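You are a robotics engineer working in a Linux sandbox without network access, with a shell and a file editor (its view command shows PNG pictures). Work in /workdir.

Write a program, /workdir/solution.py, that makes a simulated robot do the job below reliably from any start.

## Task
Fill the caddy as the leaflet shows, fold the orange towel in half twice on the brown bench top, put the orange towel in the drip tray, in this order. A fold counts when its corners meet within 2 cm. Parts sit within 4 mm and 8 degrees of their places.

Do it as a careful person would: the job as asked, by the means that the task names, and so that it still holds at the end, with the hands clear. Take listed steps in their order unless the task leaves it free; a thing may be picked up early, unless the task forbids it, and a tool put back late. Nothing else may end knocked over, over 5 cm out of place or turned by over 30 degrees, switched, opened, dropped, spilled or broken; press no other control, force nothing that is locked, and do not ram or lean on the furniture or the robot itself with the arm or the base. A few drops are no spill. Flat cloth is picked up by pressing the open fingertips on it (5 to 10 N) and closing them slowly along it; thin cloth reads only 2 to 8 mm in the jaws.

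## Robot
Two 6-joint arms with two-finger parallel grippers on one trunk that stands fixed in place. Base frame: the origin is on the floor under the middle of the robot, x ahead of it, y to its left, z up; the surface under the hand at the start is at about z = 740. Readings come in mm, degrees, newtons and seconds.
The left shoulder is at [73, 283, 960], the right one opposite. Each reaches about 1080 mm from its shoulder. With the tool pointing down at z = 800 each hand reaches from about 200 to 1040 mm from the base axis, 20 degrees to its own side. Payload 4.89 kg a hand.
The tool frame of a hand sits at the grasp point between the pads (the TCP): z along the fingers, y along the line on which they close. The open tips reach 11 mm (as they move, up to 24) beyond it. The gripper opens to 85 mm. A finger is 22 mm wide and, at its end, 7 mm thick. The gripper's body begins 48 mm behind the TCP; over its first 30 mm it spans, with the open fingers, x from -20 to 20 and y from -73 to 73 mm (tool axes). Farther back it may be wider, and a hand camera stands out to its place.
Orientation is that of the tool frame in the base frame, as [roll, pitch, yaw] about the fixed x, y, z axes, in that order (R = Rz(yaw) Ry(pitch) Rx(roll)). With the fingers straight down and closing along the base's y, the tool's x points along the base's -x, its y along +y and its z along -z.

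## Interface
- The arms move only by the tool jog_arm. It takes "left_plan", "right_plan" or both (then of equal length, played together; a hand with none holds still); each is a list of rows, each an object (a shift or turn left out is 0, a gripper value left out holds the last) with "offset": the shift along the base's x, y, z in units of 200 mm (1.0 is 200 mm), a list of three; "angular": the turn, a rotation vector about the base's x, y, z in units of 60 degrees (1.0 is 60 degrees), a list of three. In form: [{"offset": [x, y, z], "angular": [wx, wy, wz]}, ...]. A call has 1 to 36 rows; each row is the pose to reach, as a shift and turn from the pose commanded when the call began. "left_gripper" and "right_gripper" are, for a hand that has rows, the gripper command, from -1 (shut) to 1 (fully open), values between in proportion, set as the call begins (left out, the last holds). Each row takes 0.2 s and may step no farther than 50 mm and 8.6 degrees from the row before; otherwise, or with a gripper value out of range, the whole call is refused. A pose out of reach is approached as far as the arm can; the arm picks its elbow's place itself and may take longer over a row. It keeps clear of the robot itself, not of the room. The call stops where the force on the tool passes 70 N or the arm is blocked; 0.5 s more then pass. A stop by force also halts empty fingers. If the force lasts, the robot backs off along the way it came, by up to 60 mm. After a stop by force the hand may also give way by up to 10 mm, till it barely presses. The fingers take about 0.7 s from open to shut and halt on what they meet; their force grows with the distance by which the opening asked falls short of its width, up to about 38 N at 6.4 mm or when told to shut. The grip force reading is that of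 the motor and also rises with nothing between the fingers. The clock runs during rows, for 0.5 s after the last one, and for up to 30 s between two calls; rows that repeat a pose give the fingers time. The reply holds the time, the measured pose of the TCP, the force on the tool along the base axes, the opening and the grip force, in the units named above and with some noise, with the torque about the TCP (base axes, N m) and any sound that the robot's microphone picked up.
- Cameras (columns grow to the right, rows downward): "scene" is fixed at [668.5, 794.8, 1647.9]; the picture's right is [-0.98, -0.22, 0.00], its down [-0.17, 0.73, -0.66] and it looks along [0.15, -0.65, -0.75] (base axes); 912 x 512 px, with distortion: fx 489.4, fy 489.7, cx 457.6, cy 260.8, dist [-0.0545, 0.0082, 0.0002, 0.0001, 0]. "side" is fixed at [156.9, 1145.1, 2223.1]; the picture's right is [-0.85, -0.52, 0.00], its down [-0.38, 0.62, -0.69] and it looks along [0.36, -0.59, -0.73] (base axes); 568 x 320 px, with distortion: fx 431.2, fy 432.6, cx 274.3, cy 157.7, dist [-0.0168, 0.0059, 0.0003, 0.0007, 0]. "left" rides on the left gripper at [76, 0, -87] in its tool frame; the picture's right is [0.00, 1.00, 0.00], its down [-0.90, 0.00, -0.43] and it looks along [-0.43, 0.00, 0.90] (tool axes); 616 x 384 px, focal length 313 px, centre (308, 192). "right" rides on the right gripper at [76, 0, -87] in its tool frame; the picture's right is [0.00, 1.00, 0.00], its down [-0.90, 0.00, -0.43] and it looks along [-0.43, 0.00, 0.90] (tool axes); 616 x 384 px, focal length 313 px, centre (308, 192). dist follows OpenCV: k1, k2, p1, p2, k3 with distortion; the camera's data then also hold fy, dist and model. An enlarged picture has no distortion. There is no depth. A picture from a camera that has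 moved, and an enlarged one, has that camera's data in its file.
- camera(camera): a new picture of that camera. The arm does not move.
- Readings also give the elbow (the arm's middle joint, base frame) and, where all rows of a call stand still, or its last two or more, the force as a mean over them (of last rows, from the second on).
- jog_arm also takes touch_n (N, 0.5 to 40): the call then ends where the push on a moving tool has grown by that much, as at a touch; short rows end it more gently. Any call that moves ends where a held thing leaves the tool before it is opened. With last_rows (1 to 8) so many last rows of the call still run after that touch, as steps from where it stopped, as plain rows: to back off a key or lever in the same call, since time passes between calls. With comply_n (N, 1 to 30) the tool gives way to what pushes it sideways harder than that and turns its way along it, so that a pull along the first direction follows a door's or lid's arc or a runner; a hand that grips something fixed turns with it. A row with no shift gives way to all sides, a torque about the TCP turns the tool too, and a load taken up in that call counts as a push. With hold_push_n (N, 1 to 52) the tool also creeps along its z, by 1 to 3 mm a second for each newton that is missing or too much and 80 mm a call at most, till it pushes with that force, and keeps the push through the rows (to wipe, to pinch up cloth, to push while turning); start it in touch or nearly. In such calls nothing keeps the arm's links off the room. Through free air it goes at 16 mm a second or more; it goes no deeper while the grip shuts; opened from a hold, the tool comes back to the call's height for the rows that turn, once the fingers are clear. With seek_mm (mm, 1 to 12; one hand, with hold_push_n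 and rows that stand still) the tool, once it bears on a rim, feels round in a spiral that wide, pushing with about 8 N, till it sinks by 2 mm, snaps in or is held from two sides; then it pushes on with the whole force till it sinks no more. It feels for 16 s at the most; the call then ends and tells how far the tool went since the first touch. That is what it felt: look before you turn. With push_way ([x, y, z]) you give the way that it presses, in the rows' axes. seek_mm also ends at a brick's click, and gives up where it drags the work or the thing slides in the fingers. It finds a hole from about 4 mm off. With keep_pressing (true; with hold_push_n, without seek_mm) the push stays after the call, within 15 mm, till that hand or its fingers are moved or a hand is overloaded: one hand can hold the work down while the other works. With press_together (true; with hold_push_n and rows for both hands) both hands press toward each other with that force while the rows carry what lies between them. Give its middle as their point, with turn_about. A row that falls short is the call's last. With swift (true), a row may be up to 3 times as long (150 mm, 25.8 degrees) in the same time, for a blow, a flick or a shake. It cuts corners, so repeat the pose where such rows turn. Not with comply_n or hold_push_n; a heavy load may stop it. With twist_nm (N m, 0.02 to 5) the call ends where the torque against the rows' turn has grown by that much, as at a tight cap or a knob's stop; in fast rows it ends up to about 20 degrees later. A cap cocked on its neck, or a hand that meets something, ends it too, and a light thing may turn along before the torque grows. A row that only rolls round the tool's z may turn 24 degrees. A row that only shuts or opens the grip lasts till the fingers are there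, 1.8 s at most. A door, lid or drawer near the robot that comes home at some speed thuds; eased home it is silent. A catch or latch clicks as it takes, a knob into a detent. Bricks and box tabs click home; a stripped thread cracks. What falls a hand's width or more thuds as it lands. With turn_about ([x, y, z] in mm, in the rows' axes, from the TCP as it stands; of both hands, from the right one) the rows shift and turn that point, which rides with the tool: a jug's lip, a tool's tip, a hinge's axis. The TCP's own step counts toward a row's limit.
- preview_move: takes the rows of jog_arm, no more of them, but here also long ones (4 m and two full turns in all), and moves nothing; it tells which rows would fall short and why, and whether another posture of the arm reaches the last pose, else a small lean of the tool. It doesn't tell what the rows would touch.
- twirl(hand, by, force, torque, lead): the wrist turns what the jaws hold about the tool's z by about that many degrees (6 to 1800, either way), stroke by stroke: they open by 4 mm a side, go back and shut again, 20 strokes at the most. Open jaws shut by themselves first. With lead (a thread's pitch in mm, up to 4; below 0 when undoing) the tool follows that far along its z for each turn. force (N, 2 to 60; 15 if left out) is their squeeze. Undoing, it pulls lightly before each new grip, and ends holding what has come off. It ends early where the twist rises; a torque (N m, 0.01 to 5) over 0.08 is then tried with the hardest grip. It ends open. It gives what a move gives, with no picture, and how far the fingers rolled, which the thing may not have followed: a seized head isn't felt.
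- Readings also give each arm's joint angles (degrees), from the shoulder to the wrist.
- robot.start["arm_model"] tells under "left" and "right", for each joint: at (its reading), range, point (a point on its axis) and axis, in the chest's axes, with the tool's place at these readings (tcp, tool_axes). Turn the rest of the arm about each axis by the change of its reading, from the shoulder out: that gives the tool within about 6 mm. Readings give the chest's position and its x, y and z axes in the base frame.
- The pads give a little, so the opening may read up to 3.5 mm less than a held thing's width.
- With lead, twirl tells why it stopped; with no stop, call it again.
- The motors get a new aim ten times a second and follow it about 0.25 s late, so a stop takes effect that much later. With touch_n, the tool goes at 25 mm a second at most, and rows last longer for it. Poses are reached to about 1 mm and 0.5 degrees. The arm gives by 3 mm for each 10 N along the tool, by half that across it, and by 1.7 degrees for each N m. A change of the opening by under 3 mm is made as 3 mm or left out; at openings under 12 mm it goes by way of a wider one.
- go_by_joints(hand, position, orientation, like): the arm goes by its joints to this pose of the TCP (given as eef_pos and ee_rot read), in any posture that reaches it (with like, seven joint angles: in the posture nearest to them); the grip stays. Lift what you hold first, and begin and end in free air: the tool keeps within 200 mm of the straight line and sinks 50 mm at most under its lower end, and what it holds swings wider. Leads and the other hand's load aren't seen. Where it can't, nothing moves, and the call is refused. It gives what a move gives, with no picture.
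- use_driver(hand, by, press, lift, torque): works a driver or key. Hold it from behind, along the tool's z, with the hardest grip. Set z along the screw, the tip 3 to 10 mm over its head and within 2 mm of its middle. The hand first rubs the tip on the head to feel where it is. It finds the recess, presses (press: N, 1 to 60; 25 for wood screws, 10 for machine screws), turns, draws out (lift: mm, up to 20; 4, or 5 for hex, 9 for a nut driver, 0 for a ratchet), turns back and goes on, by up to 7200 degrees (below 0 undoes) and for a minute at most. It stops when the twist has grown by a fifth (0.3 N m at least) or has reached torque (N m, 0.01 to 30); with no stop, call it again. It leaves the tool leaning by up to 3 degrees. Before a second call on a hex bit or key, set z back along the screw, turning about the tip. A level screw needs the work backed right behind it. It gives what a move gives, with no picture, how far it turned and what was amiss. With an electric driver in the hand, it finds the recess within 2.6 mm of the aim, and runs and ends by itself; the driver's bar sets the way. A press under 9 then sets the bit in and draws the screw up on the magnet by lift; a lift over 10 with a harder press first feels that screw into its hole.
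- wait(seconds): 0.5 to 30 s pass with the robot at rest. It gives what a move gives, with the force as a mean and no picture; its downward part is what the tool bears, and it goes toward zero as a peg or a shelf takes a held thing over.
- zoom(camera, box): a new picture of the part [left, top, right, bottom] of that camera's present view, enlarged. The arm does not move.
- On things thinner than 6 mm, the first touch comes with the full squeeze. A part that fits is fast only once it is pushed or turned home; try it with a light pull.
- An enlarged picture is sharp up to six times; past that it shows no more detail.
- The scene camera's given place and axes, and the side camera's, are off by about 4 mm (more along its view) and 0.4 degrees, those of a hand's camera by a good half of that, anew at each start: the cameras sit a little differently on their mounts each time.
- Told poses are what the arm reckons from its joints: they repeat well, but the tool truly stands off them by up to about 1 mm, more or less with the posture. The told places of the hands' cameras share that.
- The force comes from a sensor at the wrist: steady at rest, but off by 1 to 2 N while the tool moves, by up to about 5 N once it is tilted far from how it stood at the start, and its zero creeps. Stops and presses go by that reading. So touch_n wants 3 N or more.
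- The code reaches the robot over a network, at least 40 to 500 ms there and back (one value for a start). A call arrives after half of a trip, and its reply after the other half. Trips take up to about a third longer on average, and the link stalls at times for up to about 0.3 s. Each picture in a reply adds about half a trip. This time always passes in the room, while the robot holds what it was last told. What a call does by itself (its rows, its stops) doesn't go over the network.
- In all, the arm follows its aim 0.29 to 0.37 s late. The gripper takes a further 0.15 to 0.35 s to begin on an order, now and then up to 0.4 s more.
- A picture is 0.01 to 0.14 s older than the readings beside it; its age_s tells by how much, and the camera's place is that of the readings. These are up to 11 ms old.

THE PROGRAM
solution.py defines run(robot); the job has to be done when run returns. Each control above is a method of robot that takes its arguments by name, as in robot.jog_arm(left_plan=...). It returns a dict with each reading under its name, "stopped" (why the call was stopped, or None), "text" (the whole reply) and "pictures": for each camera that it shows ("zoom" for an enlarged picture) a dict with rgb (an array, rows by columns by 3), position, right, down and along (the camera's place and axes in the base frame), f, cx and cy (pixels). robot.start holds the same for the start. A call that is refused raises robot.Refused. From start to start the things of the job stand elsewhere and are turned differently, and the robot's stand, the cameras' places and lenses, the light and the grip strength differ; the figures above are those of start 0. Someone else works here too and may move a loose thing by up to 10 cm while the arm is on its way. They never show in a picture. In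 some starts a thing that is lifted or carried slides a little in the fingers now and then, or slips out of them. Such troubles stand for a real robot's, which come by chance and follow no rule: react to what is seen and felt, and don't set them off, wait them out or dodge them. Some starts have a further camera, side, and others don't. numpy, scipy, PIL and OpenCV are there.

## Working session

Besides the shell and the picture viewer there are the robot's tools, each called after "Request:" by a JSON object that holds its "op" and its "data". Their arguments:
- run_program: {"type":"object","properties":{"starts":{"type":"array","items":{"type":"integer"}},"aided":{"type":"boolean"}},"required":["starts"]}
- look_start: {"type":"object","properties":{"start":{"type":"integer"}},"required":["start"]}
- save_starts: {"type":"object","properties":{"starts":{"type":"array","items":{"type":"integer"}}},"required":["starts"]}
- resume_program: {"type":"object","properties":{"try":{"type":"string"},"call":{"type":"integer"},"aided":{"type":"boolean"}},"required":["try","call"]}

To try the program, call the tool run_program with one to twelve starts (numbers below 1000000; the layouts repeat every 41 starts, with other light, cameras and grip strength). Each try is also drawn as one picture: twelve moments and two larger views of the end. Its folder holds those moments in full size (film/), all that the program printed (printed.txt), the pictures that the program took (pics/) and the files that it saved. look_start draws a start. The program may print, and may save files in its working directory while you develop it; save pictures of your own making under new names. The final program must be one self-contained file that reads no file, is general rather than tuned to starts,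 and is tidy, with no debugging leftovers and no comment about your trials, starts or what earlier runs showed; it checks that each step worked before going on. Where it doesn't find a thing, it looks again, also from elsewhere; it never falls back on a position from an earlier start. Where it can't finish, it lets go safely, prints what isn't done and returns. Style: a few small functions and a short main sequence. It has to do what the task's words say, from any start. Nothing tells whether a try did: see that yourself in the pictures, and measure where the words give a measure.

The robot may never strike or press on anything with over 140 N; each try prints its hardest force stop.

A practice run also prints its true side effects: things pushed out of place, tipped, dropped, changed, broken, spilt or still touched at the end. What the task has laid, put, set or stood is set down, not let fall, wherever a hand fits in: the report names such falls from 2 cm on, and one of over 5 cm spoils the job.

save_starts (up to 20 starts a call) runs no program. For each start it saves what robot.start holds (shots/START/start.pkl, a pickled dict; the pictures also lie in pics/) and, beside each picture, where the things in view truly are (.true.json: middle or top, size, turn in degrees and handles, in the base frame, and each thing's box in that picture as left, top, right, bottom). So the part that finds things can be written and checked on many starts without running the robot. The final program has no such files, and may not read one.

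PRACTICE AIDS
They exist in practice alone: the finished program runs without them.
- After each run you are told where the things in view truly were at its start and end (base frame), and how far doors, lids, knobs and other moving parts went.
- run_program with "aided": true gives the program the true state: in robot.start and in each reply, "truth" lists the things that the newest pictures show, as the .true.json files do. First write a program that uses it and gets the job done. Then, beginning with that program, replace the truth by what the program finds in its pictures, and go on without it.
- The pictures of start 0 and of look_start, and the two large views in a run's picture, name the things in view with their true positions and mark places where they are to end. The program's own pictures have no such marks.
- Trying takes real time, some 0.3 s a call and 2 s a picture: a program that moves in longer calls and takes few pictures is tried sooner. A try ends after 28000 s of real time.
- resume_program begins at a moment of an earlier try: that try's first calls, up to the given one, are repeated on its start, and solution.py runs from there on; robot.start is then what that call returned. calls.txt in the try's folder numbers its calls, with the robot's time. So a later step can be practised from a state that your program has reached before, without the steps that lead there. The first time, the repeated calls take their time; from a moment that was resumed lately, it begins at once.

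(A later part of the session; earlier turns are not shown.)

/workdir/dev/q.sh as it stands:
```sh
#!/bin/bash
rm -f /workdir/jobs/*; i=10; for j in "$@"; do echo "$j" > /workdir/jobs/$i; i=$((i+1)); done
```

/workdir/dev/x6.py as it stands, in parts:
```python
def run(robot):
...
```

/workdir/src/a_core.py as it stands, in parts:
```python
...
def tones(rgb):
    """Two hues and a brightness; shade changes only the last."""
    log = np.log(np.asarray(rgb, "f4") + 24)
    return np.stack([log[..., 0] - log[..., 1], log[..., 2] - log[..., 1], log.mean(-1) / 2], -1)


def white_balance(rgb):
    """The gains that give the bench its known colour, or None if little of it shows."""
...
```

Request:
{"op": "resume_program", "data": {"try": "067_start7", "call": 60, "aided": true}}

```text
start 7: the program ran to its end; ended at 192 s after 26 calls; force stops 0; side effects: none; picture: runs/089_start7/film.png
truly, at the start (base frame, mm): mains filter middle [905.0, 233.0, 767.0], turned -71.0 degrees; grease tub middle [854.0, 529.0, 759.0], turned -89.0 degrees; blanking cap middle [845.0, 227.0, 750.0], turned -70.0 degrees; door catch middle [953.0, 292.0, 754.0], turned -86.0 degrees; sealed bearing middle [847.0, 354.0, 747.0], turned -82.0 degrees; thermostat middle [998.0, 525.0, 755.0], turned -108.0 degrees; tape reel middle [930.0, 427.0, 748.0], turned -77.0 degrees; motor brush middle [854.0, 428.0, 754.0], turned -88.0 degrees; orange towel middle [805.0, -15.0, 744.0], its own corners [[671.0, -225.0, 743.0], [944.0, -225.0, 743.0], [953.0, 192.0, 743.0], [657.0, 194.0, 744.0]], 99% lying open; brown bench top top [960.0, 0.0, 740.0], turned -90.0 degrees; drip top [836.0, -435.0, 744.0], turned -82.0 degrees; spares caddy middle [710.0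, 370.0, 748.0], turned -90.0 degrees
truly, at the end (base frame, mm): mains filter middle [905.0, 233.0, 767.0], turned -71.0 degrees; grease tub middle [854.0, 529.0, 759.0], turned -89.0 degrees; blanking cap middle [845.0, 227.0, 750.0], turned -70.0 degrees; door catch middle [953.0, 292.0, 754.0], turned -86.0 degrees; sealed bearing middle [847.0, 354.0, 747.0], turned -82.0 degrees; thermostat middle [998.0, 525.0, 755.0], turned -108.0 degrees; tape reel middle [930.0, 427.0, 748.0], turned -77.0 degrees; motor brush middle [854.0, 428.0, 754.0], turned -88.0 degrees; orange towel middle [869.0, -448.0, 756.0], its own corners [[774.0, -525.0, 747.0], [768.0, -520.0, 753.0], [770.0, -519.0, 759.0], [787.0, -524.0, 766.0]], 26% lying open; brown bench top top [960.0, 0.0, 740.0], turned -90.0 degrees; drip top [836.0, -435.0, 744.0], turned -82.0 degrees; drip tray middle [836.0, -435.0, 752.0], turned -82.0 degrees; spares caddy middle [710.0, 370.0, 748.0], turned -90.0 degrees
```

```bash
cd /workdir; python3 dev/ts.py 081 082 083 084 085 086 087 088 089 | paste - - | cut -c1-260
```

```text
081_start4 src='067_start4';stage=3;lean2=72;aside2=-15 	   | F2 -1,6 -4,7 4,1 (10) e606,-62,0.00 e565,-60,0.00 t10.1 | TR -5,6 4,5 14,-3 (21) top784
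082_start9 src='067_start9';stage=3;lean2=72;aside2=-15 	   | F2 -3,10 -4,8 2,2 (10) e611,-62,0.90 e566,-62,0.70 t10.5 | TR -5,12 -2,9 12,0 (21) top778
083_start7 src='067_start7';stage=3;lean2=72;aside2=-15 	   | F2 -1,3 -4,6 6,0 (12) e614,-60,0.70 e567,-62,0.66 t8.7 | TR -5,4 -1,3 16,-3 (21) top777
084_start4 src='067_start4';stage=3;lean2=78;aside2=-15 	   | F2 -1,6 -4,7 4,1 (10) e606,-62,0.00 e565,-60,0.34 t10.1 | TR 14,1 14,1 25,-5 (26) top784
085_start9 src='067_start9';stage=3;lean2=78;aside2=-15 	   | F2 -3,10 -4,8 2,2 (10) e611,-63,0.86 e566,-60,0.64 t10.5 | TR -5,10 0,8 12,1 (20) top780
086_start7 src='067_start7';stage=3;lean2=78;aside2=-15 	   | F2 -1,3 -4,6 6,0 (12) e614,-60,0.67 e567,-61,0.35 t8.7 | TR -4,5 3,6 17,-2 (22) top785
087_start4 src='067_start4';stage=3;lean2=72;aside2=-24 	   | F2 -1,6 -4,7 4,1 (10) e606,-62,0.00 e565,-60,0.33 t10.1 | TR -4,8 0,7 17,-2 (23) top779
088_start9 src='067_start9';stage=3;lean2=72;aside2=-24 	   | F2 -3,10 -4,8 2,2 (10) e611,-63,0.92 e568,-61,1.1 t9.9 | TR -5,10 1,6 14,-2 (22) top777
089_start7 src='067_start7';stage=3;lean2=72;aside2=-24 	   | F2 -1,3 -4,6 6,0 (12) e614,-60,0.69 e566,-59,-0.32 t8.7 | TR -5,6 -3,6 13,-1 (19) top778
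```

```bash
cd /workdir; cat > dev/opt.py <<'E'
import sys,glob,re,numpy as np,subprocess
def load(Ns):
    out=subprocess.run(['python3','dev/ts.py',*Ns],capture_output=True,text=True).stdout
    R=[]
    for m in re.finditer(r'F2 (\S+) (\S+) (\S+) .*TR (\S+) (\S+) (\S+) ',out):
        v=np.array([[float(x) for x in g.split(',')] for g in m.groups()])
        R.append([np.r_[[[0,0]],v[:3]],np.r_[[[0,0]],v[3:]]])
    return np.array(R)
def sp(c): return np.linalg.norm(c[...,:,None,:]-c[...,None,:,:],axis=-1).max((-1,-2))
if __name__=='__main__':
  for grp in sys.argv[1:]:
    R=load(grp.split(','))
    print(grp,len(R),'bench',R[:,0,1:].mean(0).round(1).tolist(),'sd',R[:,0,1:].std(0).round(1).tolist(),'\n  tray',R[:,1,1:].mean(0).round(1).tolist(),'sd',R[:,1,1:].std(0).round(1).tolist())
    for dy in -2,0,2,4:
        row=[]
        for dx in 2,0,-2,-4,-6,-8:
            Q=R.copy(); Q[:,:,2:]+=(dx,dy); s=sp(Q); row.append('%d,%d: %4.1f/%4.1f %4.1f/%4.1f'%(dx,dy,s[:,0].mean(),s[:,0].max(),s[:,1].mean(),s[:,1].max()))
        print(' | '.join(row))
E
python3 dev/opt.py 054 067 081,082,083,085,086,087,088,089
```

```text
054 6 bench [[-1.2, 5.3], [-6.5, 13.3], [0.2, 6.5]] sd [[1.2, 3.0], [3.1, 4.1], [3.4, 4.1]] 
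  tray [[-4.3, 6.2], [-2.7, 11.3], [9.8, 3.8]] sd [[1.6, 3.4], [2.7, 3.3], [3.6, 3.6]]
2,-2: 14.1/21.1 17.0/20.2 | 0,-2: 14.5/22.2 16.0/18.4 | -2,-2: 15.1/23.4 15.5/17.9 | -4,-2: 15.8/24.8 15.1/17.9 | -6,-2: 17.3/26.2 15.6/17.9 | -8,-2: 18.8/27.7 16.5/18.4
2,0: 15.3/22.8 17.1/19.6 | 0,0: 15.7/23.9 16.1/17.9 | -2,0: 16.3/25.0 15.7/17.9 | -4,0: 17.3/26.2 16.0/17.9 | -6,0: 18.6/27.6 16.6/17.9 | -8,0: 20.0/29.0 17.4/19.4
2,2: 16.6/24.6 17.3/19.2 | 0,2: 17.0/25.6 16.8/17.9 | -2,2: 17.8/26.6 16.7/17.9 | -4,2: 18.9/27.8 17.1/17.9 | -6,2: 20.1/29.1 17.7/19.1 | -8,2: 21.4/30.4 18.5/20.6
2,4: 18.1/26.4 18.1/19.0 | 0,4: 18.8/27.3 17.9/19.0 | -2,4: 19.6/28.3 17.9/19.2 | -4,4: 20.5/29.4 18.3/19.7 | -6,4: 21.6/30.6 18.9/20.6 | -8,4: 22.9/31.9 19.6/21.9
067 8 bench [[-1.5, 5.2], [-3.9, 8.8], [3.0, 1.6]] sd [[1.1, 2.7], [2.0, 2.5], [2.3, 1.6]] 
  tray [[-5.4, 4.9], [-3.9, 5.6], [10.6, -2.8]] sd [[2.3, 3.0], [2.5, 2.7], [3.2, 2.3]]
2,-2: 10.7/12.2 20.5/25.1 | 0,-2: 10.8/11.7 18.9/23.3 | -2,-2: 11.1/12.8 17.8/21.6 | -4,-2: 11.6/14.4 17.2/20.0 | -6,-2: 12.5/16.1 16.8/18.4 | -8,-2: 14.0/17.9 16.8/18.4
2,0: 11.2/13.2 19.6/24.2 | 0,0: 11.4/13.6 18.2/22.4 | -2,0: 11.8/14.3 17.3/20.6 | -4,0: 12.5/15.6 16.9/18.9 | -6,0: 13.5/17.2 16.8/18.4 | -8,0: 15.1/18.9 17.0/18.4
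2,2: 12.1/15.1 19.0/23.4 | 0,2: 12.4/15.5 17.7/21.5 | -2,2: 12.9/16.2 17.0/19.7 | -4,2: 13.7/17.0 16.8/18.4 | -6,2: 14.9/18.4 16.8/18.4 | -8,2: 16.3/20.0 17.3/18.9
2,4: 13.4/17.1 18.6/22.8 | 0,4: 13.7/17.5 17.4/20.9 | -2,4: 14.3/18.0 16.9/19.0 | -4,4: 15.2/18.8 16.8/18.4 | -6,4: 16.4/19.8 17.2/18.4 | -8,4: 17.7/21.3 17.8/20.0
081,082,083,085,086,087,088,089 8 bench [[-1.8, 6.4], [-4.0, 7.0], [4.0, 1.0]] sd [[1.0, 3.0], [0.0, 0.9], [1.7, 0.9]] 
  tray [[-4.8, 7.6], [0.2, 6.2], [14.4, -1.5]] sd [[0.4, 2.6], [2.2, 1.7], [1.9, 1.3]]
2,-2: 11.5/12.2 24.0/25.9 | 0,-2: 11.1/11.7 22.2/24.2 | -2,-2: 10.8/11.7 20.5/22.5 | -4,-2: 10.8/11.7 19.0/20.8 | -6,-2: 11.5/11.7 17.7/19.2 | -8,-2: 13.0/13.4 16.9/19.2
2,0: 10.9/11.7 23.1/25.1 | 0,0: 10.8/11.7 21.3/23.3 | -2,0: 10.8/11.7 19.5/21.5 | -4,0: 11.3/11.7 18.0/19.7 | -6,0: 12.2/12.8 17.0/19.2 | -8,0: 13.9/14.4 16.5/19.2
2,2: 10.8/11.7 22.4/24.4 | 0,2: 10.9/11.7 20.5/22.5 | -2,2: 11.5/11.7 18.8/20.6 | -4,2: 12.2/12.8 17.3/19.2 | -6,2: 13.5/14.1 16.6/19.2 | -8,2: 15.0/15.6 16.2/19.2
2,4: 11.7/12.2 21.8/23.8 | 0,4: 12.0/12.6 19.9/21.8 | -2,4: 12.5/13.4 18.1/19.9 | -4,4: 13.6/14.4 16.9/19.2 | -6,4: 14.9/15.6 16.3/19.2 | -8,4: 16.3/17.0 16.2/19.2
```

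```bash
cd /workdir; J=(); for s in 7 9; do for v in "over2=34;lean2=74" "over2=44;lean2=74;z2=11" "lean2=74;cstep=45" "over2=34;lean2=74;aside2=-32"; do J+=("src='067_start$s';stage=3;$v"); done; done; dev/q.sh "${J[@]}"
```

```text
(no output)
```

Request:
{"op": "resume_program", "data": {"try": "067_start7", "call": 60, "aided": true}}

```text
start 7: the program ran to its end; ended at 206 s after 34 calls; force stops 0; side effects: none; picture: runs/090_start7/film.png
truly, at the start (base frame, mm): mains filter middle [905.0, 233.0, 767.0], turned -71.0 degrees; grease tub middle [854.0, 529.0, 759.0], turned -89.0 degrees; blanking cap middle [845.0, 227.0, 750.0], turned -70.0 degrees; door catch middle [953.0, 292.0, 754.0], turned -86.0 degrees; sealed bearing middle [847.0, 354.0, 747.0], turned -82.0 degrees; thermostat middle [998.0, 525.0, 755.0], turned -108.0 degrees; tape reel middle [930.0, 427.0, 748.0], turned -77.0 degrees; motor brush middle [854.0, 428.0, 754.0], turned -88.0 degrees; orange towel middle [805.0, -15.0, 744.0], its own corners [[671.0, -225.0, 743.0], [944.0, -225.0, 743.0], [953.0, 192.0, 743.0], [657.0, 194.0, 744.0]], 99% lying open; brown bench top top [960.0, 0.0, 740.0], turned -90.0 degrees; drip top [836.0, -435.0, 744.0], turned -82.0 degrees; spares caddy middle [710.0, 370.0, 748.0], turned -90.0 degrees
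truly, at the end (base frame, mm): mains filter middle [905.0, 233.0, 767.0], turned -71.0 degrees; grease tub middle [854.0, 529.0, 759.0], turned -89.0 degrees; blanking cap middle [845.0, 227.0, 750.0], turned -70.0 degrees; door catch middle [953.0, 292.0, 754.0], turned -86.0 degrees; sealed bearing middle [847.0, 354.0, 747.0], turned -82.0 degrees; thermostat middle [998.0, 525.0, 755.0], turned -108.0 degrees; tape reel middle [930.0, 427.0, 748.0], turned -77.0 degrees; motor brush middle [854.0, 428.0, 754.0], turned -88.0 degrees; orange towel middle [851.0, -449.0, 756.0], its own corners [[759.0, -529.0, 747.0], [751.0, -524.0, 753.0], [752.0, -522.0, 759.0], [771.0, -529.0, 766.0]], 26% lying open; brown bench top top [960.0, 0.0, 740.0], turned -90.0 degrees; drip top [836.0, -435.0, 744.0], turned -82.0 degrees; drip tray middle [836.0, -435.0, 752.0], turned -82.0 degrees; spares caddy middle [710.0, 370.0, 748.0], turned -90.0 degrees
```

Request:
{"op": "resume_program", "data": {"try": "067_start7", "call": 60, "aided": true}}

```text
start 7: the program crashed; ended at 206 s after 35 calls; force stops 0; side effects: none; picture: runs/091_start7/film.png
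truly, at the start (base frame, mm): mains filter middle [905.0, 233.0, 767.0], turned -71.0 degrees; grease tub middle [854.0, 529.0, 759.0], turned -89.0 degrees; blanking cap middle [845.0, 227.0, 750.0], turned -70.0 degrees; door catch middle [953.0, 292.0, 754.0], turned -86.0 degrees; sealed bearing middle [847.0, 354.0, 747.0], turned -82.0 degrees; thermostat middle [998.0, 525.0, 755.0], turned -108.0 degrees; tape reel middle [930.0, 427.0, 748.0], turned -77.0 degrees; motor brush middle [854.0, 428.0, 754.0], turned -88.0 degrees; orange towel middle [805.0, -15.0, 744.0], its own corners [[671.0, -225.0, 743.0], [944.0, -225.0, 743.0], [953.0, 192.0, 743.0], [657.0, 194.0, 744.0]], 99% lying open; brown bench top top [960.0, 0.0, 740.0], turned -90.0 degrees; drip top [836.0, -435.0, 744.0], turned -82.0 degrees; spares caddy middle [710.0, 370.0, 748.0], turned -90.0 degrees
truly, at the end (base frame, mm): mains filter middle [905.0, 233.0, 767.0], turned -71.0 degrees; grease tub middle [854.0, 529.0, 759.0], turned -89.0 degrees; blanking cap middle [845.0, 227.0, 750.0], turned -70.0 degrees; door catch middle [953.0, 292.0, 754.0], turned -86.0 degrees; sealed bearing middle [847.0, 354.0, 747.0], turned -82.0 degrees; thermostat middle [998.0, 525.0, 755.0], turned -108.0 degrees; tape reel middle [930.0, 427.0, 748.0], turned -77.0 degrees; motor brush middle [854.0, 428.0, 754.0], turned -88.0 degrees; orange towel middle [631.0, -75.0, 744.0], its own corners [[574.0, -145.0, 691.0], [564.0, -141.0, 695.0], [557.0, -140.0, 701.0], [551.0, -147.0, 723.0]], 24% lying open; brown bench top top [960.0, 0.0, 740.0], turned -90.0 degrees; drip top [836.0, -435.0, 744.0], turned -82.0 degrees; drip tray middle [836.0, -435.0, 752.0], turned -82.0 degrees
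Traceback (most recent call last):
  File "solution.py", line 914, in run
    LOG('@fold2'); into_tray(arms,edge)
                   ~~~~~~~~~^^^^^^^^^^^
  File "solution.py", line 840, in into_tray
    end = overhang(arms, STACK, (edge - P.over2, -60, 0))
  File "solution.py", line 789, in overhang
    raise Trouble("the towel could not be slid to the bench's edge")
<run_path>.Trouble: the towel could not be slid to the bench's edge
```

Request:
{"op": "resume_program", "data": {"try": "067_start7", "call": 60, "aided": true}}

```text
start 7: the program ran to its end; ended at 189 s after 26 calls; force stops 0; side effects: none; picture: runs/092_start7/film.png
truly, at the start (base frame, mm): mains filter middle [905.0, 233.0, 767.0], turned -71.0 degrees; grease tub middle [854.0, 529.0, 759.0], turned -89.0 degrees; blanking cap middle [845.0, 227.0, 750.0], turned -70.0 degrees; door catch middle [953.0, 292.0, 754.0], turned -86.0 degrees; sealed bearing middle [847.0, 354.0, 747.0], turned -82.0 degrees; thermostat middle [998.0, 525.0, 755.0], turned -108.0 degrees; tape reel middle [930.0, 427.0, 748.0], turned -77.0 degrees; motor brush middle [854.0, 428.0, 754.0], turned -88.0 degrees; orange towel middle [805.0, -15.0, 744.0], its own corners [[671.0, -225.0, 743.0], [944.0, -225.0, 743.0], [953.0, 192.0, 743.0], [657.0, 194.0, 744.0]], 99% lying open; brown bench top top [960.0, 0.0, 740.0], turned -90.0 degrees; drip top [836.0, -435.0, 744.0], turned -82.0 degrees; spares caddy middle [710.0, 370.0, 748.0], turned -90.0 degrees
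truly, at the end (base frame, mm): mains filter middle [905.0, 233.0, 767.0], turned -71.0 degrees; grease tub middle [854.0, 529.0, 759.0], turned -89.0 degrees; blanking cap middle [845.0, 227.0, 750.0], turned -70.0 degrees; door catch middle [953.0, 292.0, 754.0], turned -86.0 degrees; sealed bearing middle [847.0, 354.0, 747.0], turned -82.0 degrees; thermostat middle [998.0, 525.0, 755.0], turned -108.0 degrees; tape reel middle [930.0, 427.0, 748.0], turned -77.0 degrees; motor brush middle [854.0, 428.0, 754.0], turned -88.0 degrees; orange towel middle [868.0, -445.0, 757.0], its own corners [[775.0, -526.0, 747.0], [770.0, -523.0, 752.0], [775.0, -521.0, 759.0], [789.0, -526.0, 766.0]], 26% lying open; brown bench top top [960.0, 0.0, 740.0], turned -90.0 degrees; drip top [836.0, -435.0, 744.0], turned -82.0 degrees; drip tray middle [836.0, -435.0, 752.0], turned -82.0 degrees; spares caddy middle [710.0, 370.0, 748.0], turned -90.0 degrees
```

Request:
{"op": "resume_program", "data": {"try": "067_start7", "call": 60, "aided": true}}

```text
start 7: the program ran to its end; ended at 207 s after 34 calls; force stops 0; side effects: wj towel is still touched; picture: runs/093_start7/film.png
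truly, at the start (base frame, mm): mains filter middle [905.0, 233.0, 767.0], turned -71.0 degrees; grease tub middle [854.0, 529.0, 759.0], turned -89.0 degrees; blanking cap middle [845.0, 227.0, 750.0], turned -70.0 degrees; door catch middle [953.0, 292.0, 754.0], turned -86.0 degrees; sealed bearing middle [847.0, 354.0, 747.0], turned -82.0 degrees; thermostat middle [998.0, 525.0, 755.0], turned -108.0 degrees; tape reel middle [930.0, 427.0, 748.0], turned -77.0 degrees; motor brush middle [854.0, 428.0, 754.0], turned -88.0 degrees; orange towel middle [805.0, -15.0, 744.0], its own corners [[671.0, -225.0, 743.0], [944.0, -225.0, 743.0], [953.0, 192.0, 743.0], [657.0, 194.0, 744.0]], 99% lying open; brown bench top top [960.0, 0.0, 740.0], turned -90.0 degrees; drip top [836.0, -435.0, 744.0], turned -82.0 degrees; spares caddy middle [710.0, 370.0, 748.0], turned -90.0 degrees
truly, at the end (base frame, mm): mains filter middle [905.0, 233.0, 767.0], turned -71.0 degrees; grease tub middle [854.0, 529.0, 759.0], turned -89.0 degrees; blanking cap middle [845.0, 227.0, 750.0], turned -70.0 degrees; door catch middle [953.0, 292.0, 754.0], turned -86.0 degrees; sealed bearing middle [847.0, 354.0, 747.0], turned -82.0 degrees; thermostat middle [998.0, 525.0, 755.0], turned -108.0 degrees; tape reel middle [930.0, 427.0, 748.0], turned -77.0 degrees; motor brush middle [854.0, 428.0, 754.0], turned -88.0 degrees; orange towel middle [779.0, -471.0, 827.0], its own corners [[738.0, -524.0, 883.0], [727.0, -523.0, 917.0], [730.0, -522.0, 923.0], [749.0, -528.0, 925.0]], 16% lying open; brown bench top top [960.0, 0.0, 740.0], turned -90.0 degrees; drip top [836.0, -435.0, 744.0], turned -82.0 degrees; drip tray middle [836.0, -435.0, 752.0], turned -82.0 degrees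; spares caddy middle [710.0, 370.0, 748.0], turned -90.0 degrees
```

```bash
cd /workdir; python3 dev/ts.py 090 091 092 093 | paste - - | cut -c1-260
```

```text
090_start7 src='067_start7';stage=3;over2=34;lean2=74 	   | F2 -1,3 -4,6 6,0 (12) e614,-58,0.00 e558,-61,1.4 e554,-60,0.00 t10.4 | TR -7,6 -6,8 12,-2 (21) top775
091_start7 src='067_start7';stage=3;over2=44;lean2=74;z2=11 	   | F2 -1,3 -4,6 6,0 (12) e614,-60,0.67 e553,-58,1.2 e548,-61,1.5 e548,-59,0.41
092_start7 src='067_start7';stage=3;lean2=74;cstep=45 	   | F2 -1,3 -4,6 6,0 (12) e614,-60,0.67 e566,-60,0.76 t8.7 | TR -5,4 1,5 14,-2 (19) top785
093_start7 src='067_start7';stage=3;over2=34;lean2=74;aside2=-32 	   | F2 -1,3 -4,6 6,0 (12) e614,-59,0.33 e558,-59,1.0 e556,-60,0.35 t10.9 | TR -11,2 -8,3 10,-5 (23) top925
```

```bash
cd /workdir; ls runs/067_start7 runs/036_start1; ls runs | sed 's/.*start//' | sort -n | uniq -c | awk '{printf "%s:%s ",$2,$1}'; echo; grep -h "^towel" runs/054_*/log.txt runs/067_*/log.txt | sed 's/.*\]\] //' | awk '{print $4,$5,$6}' | tr -d '[]' | sort -n | awk '{k=int($1/12)" "int($2/12); n[k]++; if(!(k in a)||$1<a[k])a[k]=$1; if($1>b[k])b[k]=$1; if(!(k in c)||$2<c[k])c[k]=$2; if($2>d[k])d[k]=$2; if(!(k in e)||$3<e[k])e[k]=$3; if($3>f[k])f[k]=$3} END{for(k in n)print n[k],a[k],b[k],"|",c[k],d[k],"|",e[k],f[k]}' | sort -k2 -n; cat runs/067_start7/log.txt | cut -c1-170
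```

```text
runs/036_start1:
calls.txt
film
film.png
log.txt
pics
printed.txt
solution.py

runs/067_start7:
calls.txt
film
film.png
log.txt
pics
printed.txt
solution.py
0:7 1:7 2:5 3:6 4:15 5:3 6:4 7:24 8:4 9:10 10:3 11:2 12:35 13:3 14:1 15:1 16:1 26:2 
4 150 155 | 432 433 | 0.90 0.92
9 150 155 | 423 431 | 0.90 0.94
1 157 157 | 422 422 | 0.92 0.92
17 198 203 | 158 167 | 0.91 0.96
3 198 201 | 168 169 | 0.90 0.91
7 204 208 | 161 167 | 0.92 0.95
1 206 206 | 168 168 | 0.92 0.92
2 296 297 | 457 458 | 0.89 0.89
8 296 297 | 450 452 | 0.90 0.90
2 297 298 | 485 485 | 0.84 0.84
2 297 298 | 495 496 | 0.83 0.83
10 303 304 | 423 426 | 0.97 0.98
2 303 303 | 465 466 | 0.90 0.90
2 303 303 | 472 472 | 0.88 0.88
13 330 335 | 156 158 | 0.94 0.96
1 333 333 | 154 154 | 0.92 0.92
scan [706 370 -0.29] 0.25
calibrate [32] [-3.5 3.0 0.28 0.11 -0.49 0.14 710 369 0.16] 1.0
scan [710 369 0.29] 0.24
   TRUE  [[671 -225 743] [944 -225 743] [953 192 743] [657 194 744]] top 769
edge 587
   TRUE  [[671 -225 743] [944 -225 743] [953 192 743] [657 194 744]] top 769
towel [[673 -229] [946 -226] [953 194] [656 193]] [810 -7.4 1.5] [297 495] 0.83
   TRUE  [[636 -224 743] [934 -228 743] [942 190 743] [644 194 744]] top 745
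towel [[637 -228] [936 -229] [943 192] [643 193]] [792 5.8 -0.89] [303 472] 0.88
pinch 3.9 3.9
@fold1
   TRUE  [[604 -217 748] [603 -215 743] [606 202 743] [603 200 750]] top 765
towel [[605 -221] [744 -224] [751 198] [601 201]] [671 -13.1 -1.0] [154 427] 0.92
@turned
   TRUE  [[974 -136 748] [971 -138 743] [561 -123 737] [563 -128 746]] top 753
towel [[562 -130] [893 -133] [893 16.0] [564 24]] [728 -57 -1.2] [333 156] 0.96
end [563 -53 -1.2]
take 5.3 [2.1 0.30 -2.3]
   TRUE took [[974 -136 748] [971 -138 743] [560 -122 745] [563 -127 750]] top 761
   TRUE  [[618 -139 743] [617 -136 749] [905 -120 944] [914 -127 940]] top 945
lower [616 -62 1.4]
tips 636 -71 [1.9 -0.20 -2.2]
   TRUE down [[618 -139 743] [617 -136 749] [614 -131 760] [621 -137 763]] top 779 spread 9.2
@fold2
   TRUE  [[618 -139 743] [617 -136 749] [614 -133 755] [624 -139 762]] top 771 spread 11.7
tray [837 -440 7.7] [287 228] 0.98
   TRUE  [[618 -139 743] [617 -136 749] [614 -133 755] [624 -139 762]] top 771 spread 11.7
towel [[616 -140] [817 -139] [810 23] [613 18.9]] [714 -58 0.35] [205 162] 0.95
end [614 -59 0.35]
   TRUE  [[570 -140 741] [568 -136 747] [565 -133 753] [575 -139 760]] top 767 spread 11.7
towel [[568 -141] [768 -140] [761 22] [565 19.8]] [665 -60 0.64] [204 163] 0.95
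end [566 -61 0.64]
take 8.7 [2.0 -0.50 -1.8]
   TRUE took [[568 -137 743] [568 -134 749] [566 -133 755] [576 -139 761]] top 776 spread 11.7
laid [2.2 -0.70 -2.0]
   TRUE down [[770 -515 754] [777 -512 759] [778 -518 776] [790 -523 780]] top 799 spread 22
open [2.2 -1.1 -2.3]
   TRUE tray [[771 -521 747] [767 -520 752] [769 -519 759] [787 -524 766]] top 776 spread 20
traymoved [-0.82 4.9 0.27]
```

```bash
cd /workdir; grep -h -B3 -A3 "left the tool" runs/03[67]_*/log.txt | cut -c1-200 | head -40; grep -c "=====" runs/03[67]_*/log.txt; ls -l --time-style=full-iso runs/036_*/film.png runs/067_*/film.png runs/054_*/film.png | awk '{print $7,$9}'
```

```text
pocket [-0.71 0.66]
close motor brush [896.3 409.4 -8.8] 0.41
gripped 16.1 16 [0.20 -0.20 0.62]
    # 265.4 stopped in row 6 (left hand): the held thing left the tool; the commanded pose is now the measured one
carried 792.0 0.00 False
scan caddy [709.5 370.8 0.19] 0.22
===== motor brush
--
close [856.6 482.3 12.0] 0.25
route 0 27.0
gripped 40.3 41 [0.40 0.20 0.37]
    # 76.7 stopped in row 7 (left hand): the held thing left the tool; the commanded pose is now the measured one
seat [99]
===== grease tub
scan [709.3 370.8 -0.48] 0.23
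--
close [1010.9 439.7 6.0] 0.18
route 10 27.0
gripped 24.7 24.8 [-0.20 0.12 0.37]
    # 189.8 stopped in row 34 (left hand): the held thing left the tool; the commanded pose is now the measured one
seat [99]
===== thermostat
scan [711.9 355.9 1.3] 0.27
runs/036_start1/log.txt:9
runs/036_start2/log.txt:9
runs/036_start3/log.txt:8
runs/036_start4/log.txt:8
runs/036_start5/log.txt:9
runs/036_start6/log.txt:8
runs/037_start2/log.txt:10
runs/037_start7/log.txt:8
runs/037_start8/log.txt:8
runs/037_start9/log.txt:9
00:00:00.000000000 runs/036_start1/film.png
00:00:00.000000000 runs/036_start2/film.png
00:00:00.000000000 runs/036_start3/film.png
00:00:00.000000000 runs/036_start4/film.png
00:00:00.000000000 runs/036_start5/film.png
00:00:00.000000000 runs/036_start6/film.png
00:00:00.000000000 runs/054_start10/film.png
00:00:00.000000000 runs/054_start3/film.png
00:00:00.000000000 runs/054_start4/film.png
00:00:00.000000000 runs/054_start6/film.png
00:00:00.000000000 runs/054_start7/film.png
00:00:00.000000000 runs/054_start8/film.png
00:00:00.000000000 runs/067_start10/film.png
00:00:00.000000000 runs/067_start11/film.png
00:00:00.000000000 runs/067_start3/film.png
00:00:00.000000000 runs/067_start4/film.png
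00:00:00.000000000 runs/067_start6/film.png
00:00:00.000000000 runs/067_start7/film.png
00:00:00.000000000 runs/067_start8/film.png
00:00:00.000000000 runs/067_start9/film.png
```

```bash
cd /workdir; grep -A22 "189.8 stopped" runs/037_start2/log.txt | cut -c1-170; echo ....; for s in 1 5; do awk '/=====/{k=$0; buf=""} {buf=buf"\n"$0} /=====/{ if (k==last) print "RETRY",k; last=k}' runs/036_start$s/log.txt; done; grep -h "^scan" runs/036_start1/log.txt runs/036_start5/log.txt | tr '\n' ' '
```

```text
    # 189.8 stopped in row 34 (left hand): the held thing left the tool; the commanded pose is now the measured one
seat [99]
===== thermostat
scan [711.9 355.9 1.3] 0.27
survey ring@852,338:0.16 atch@1003,262:0.21 rush@896,410:0.36 reel@930,341:0.12
survey ring@852,338:0.16 atch@1003,262:0.21 rush@896,410:0.36 reel@930,341:0.12 stat@683,458:0.39
grasp [-9.5 [1.9 0 24.8 40.8 9.0]]
pocket [1.5 -14.4]
close [681.3 458.9 -2.9] 0.38
route 0 27.0
gripped 24.7 24.8 [0.19 -0.16 0.69]
insert [0 0] [0.05 0.09 11.7] [0.40 0.00 0.40] 24.7
insert [1.8 0] [-0.24 -0.31 12.5] [0.30 0.40 1.0] 24.7
insert [-1.8 0] [-0.05 -0.11 11.5] [1.0 -0.50 -0.30] 24.7
insert [0.90 1.6] [0.35 0.14 12.6] [0.40 0.40 0.90] 24.7
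insert [-0.90 -1.6] [-0.14 0.14 6.6] [0.30 0.40 0.70] 24.7
close [682.7 387.3 5.0] 0.38
seat [0.70 -0.80 3.7]
===== sealed bearing
scan [711.8 355.8 1.1] 0.19
survey ring@852,338:0.17 atch@1004,261:0.22 rush@896,410:0.39 reel@930,341:0.14
grasp [-6.8 [-31.1 0 47 63 7.0]]
pocket [0.30 -14.2]
....
RETRY ===== blanking cap
RETRY ===== sealed bearing
scan caddy [710.2 369.8 0.10] 0.21 scan caddy [710.4 369.9 0.38] 0.22 scan caddy [710.6 370.0 0.38] 0.22 scan caddy [710.5 369.6 0.33] 0.20 scan caddy [710.2 369.9 0.38] 0.16 scan caddy [711.0 369.5 0.53] 0.17 scan caddy [710.6 369.9 0.38] 0.17 scan caddy [710.8 369.9 0.33] 0.19 scan caddy [710.7 369.9 0.14] 0.20 scan caddy [710.7 370.3 0.33] 0.19 scan caddy [710.7 370.0 0.24] 0.24 scan caddy [709.0 369.3 0.14] 0.21 scan caddy [710.8 369.5 0.10] 0.22 scan caddy [710.6 369.4 -0.14] 0.20 scan caddy [711.0 369.9 0.10] 0.16 scan caddy [711.1 369.5 0.24] 0.17 scan caddy [710.9 369.8 0.29] 0.16 scan caddy [710.7 369.7 0.05] 0.16 scan caddy [711.0 369.2 0.19] 0.19 scan caddy [710.9 369.3 0.24] 0.19 scan caddy [710.6 369.2 0.33] 0.19 scan caddy [710.4 369.1 0.29] 0.23 
```

```bash
cd /workdir; ls runs/067_start7/pics | head -40 | tr '\n' ' '; python3 - <<'E'
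import glob,cv2,numpy as np,json
exec(open('src/a_core.py').read())
for d in sorted(glob.glob('runs/067_*'))+sorted(glob.glob('runs/054_*')):
    f=sorted(glob.glob(d+'/pics/*zoom*.png'))
    f=[x for x in f if json.load(open(x[:-4]+'.json')).get('position',[0,0,2000])[2]<1300][1]
    rgb=cv2.imread(f)[...,::-1].copy(); g=white_balance(rgb); t=tones(cv2.GaussianBlur((rgb*g).astype('f4'),(0,0),1))
    m=t[...,0]>0.38; m=cv2.erode(m.astype('u1'),np.ones((5,5)))>0
    print(d[5:],np.percentile(t[m][:,0],[1,50,99]).round(2),np.percentile(t[m][:,1],[1,50,90,95,99]).round(2))
print(tones((190,62,51)),f)
E
```

```text
000_left.json 000_left.png 000_right.json 000_right.png 000_scene.json 000_scene.png 000_side.json 000_side.png 002_left.json 002_left.png 004_left.json 004_left.png 007_left.json 007_left.png 009_left.json 009_left.png 012_left.json 012_left.png 014_left.json 014_left.png 018_zoom.json 018_zoom.png 021_zoom.json 021_zoom.png 033_zoom.json 033_zoom.png 050_zoom.json 050_zoom.png 063_zoom.json 063_zoom.png 068_scene.json 068_scene.png 073_zoom.json 073_zoom.png 075_scene.json 075_scene.png 081_right.json 081_right.png 084_zoom.json 084_zoom.png 067_start10 [0.5  0.62 0.65] [-0.51 -0.47 -0.37 -0.35 -0.24]
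067_start11 [0.5  0.62 0.64] [-0.51 -0.47 -0.37 -0.35 -0.25]
067_start3 [0.51 0.64 0.82] [-0.54 -0.47 -0.37 -0.33 -0.13]
067_start4 [0.51 0.62 0.87] [-0.51 -0.47 -0.37 -0.34 -0.14]
067_start6 [0.5  0.62 0.65] [-0.53 -0.48 -0.38 -0.35 -0.24]
067_start7 [0.51 0.63 0.83] [-0.51 -0.47 -0.37 -0.34 -0.13]
067_start8 [0.51 0.63 0.65] [-0.52 -0.48 -0.38 -0.36 -0.29]
067_start9 [0.5  0.62 0.64] [-0.5  -0.46 -0.37 -0.35 -0.26]
054_start10 [0.5  0.62 0.65] [-0.51 -0.47 -0.37 -0.35 -0.25]
054_start3 [0.51 0.63 0.83] [-0.55 -0.48 -0.38 -0.34 -0.14]
054_start4 [0.5  0.62 0.87] [-0.51 -0.47 -0.37 -0.34 -0.14]
054_start6 [0.5  0.62 0.65] [-0.53 -0.48 -0.38 -0.35 -0.24]
054_start7 [0.51 0.63 0.83] [-0.51 -0.47 -0.36 -0.34 -0.13]
054_start8 [0.51 0.63 0.65] [-0.52 -0.48 -0.38 -0.36 -0.28]
[ 0.9116287  -0.13685894  2.356302  ] runs/054_start8/pics/021_zoom.png
```

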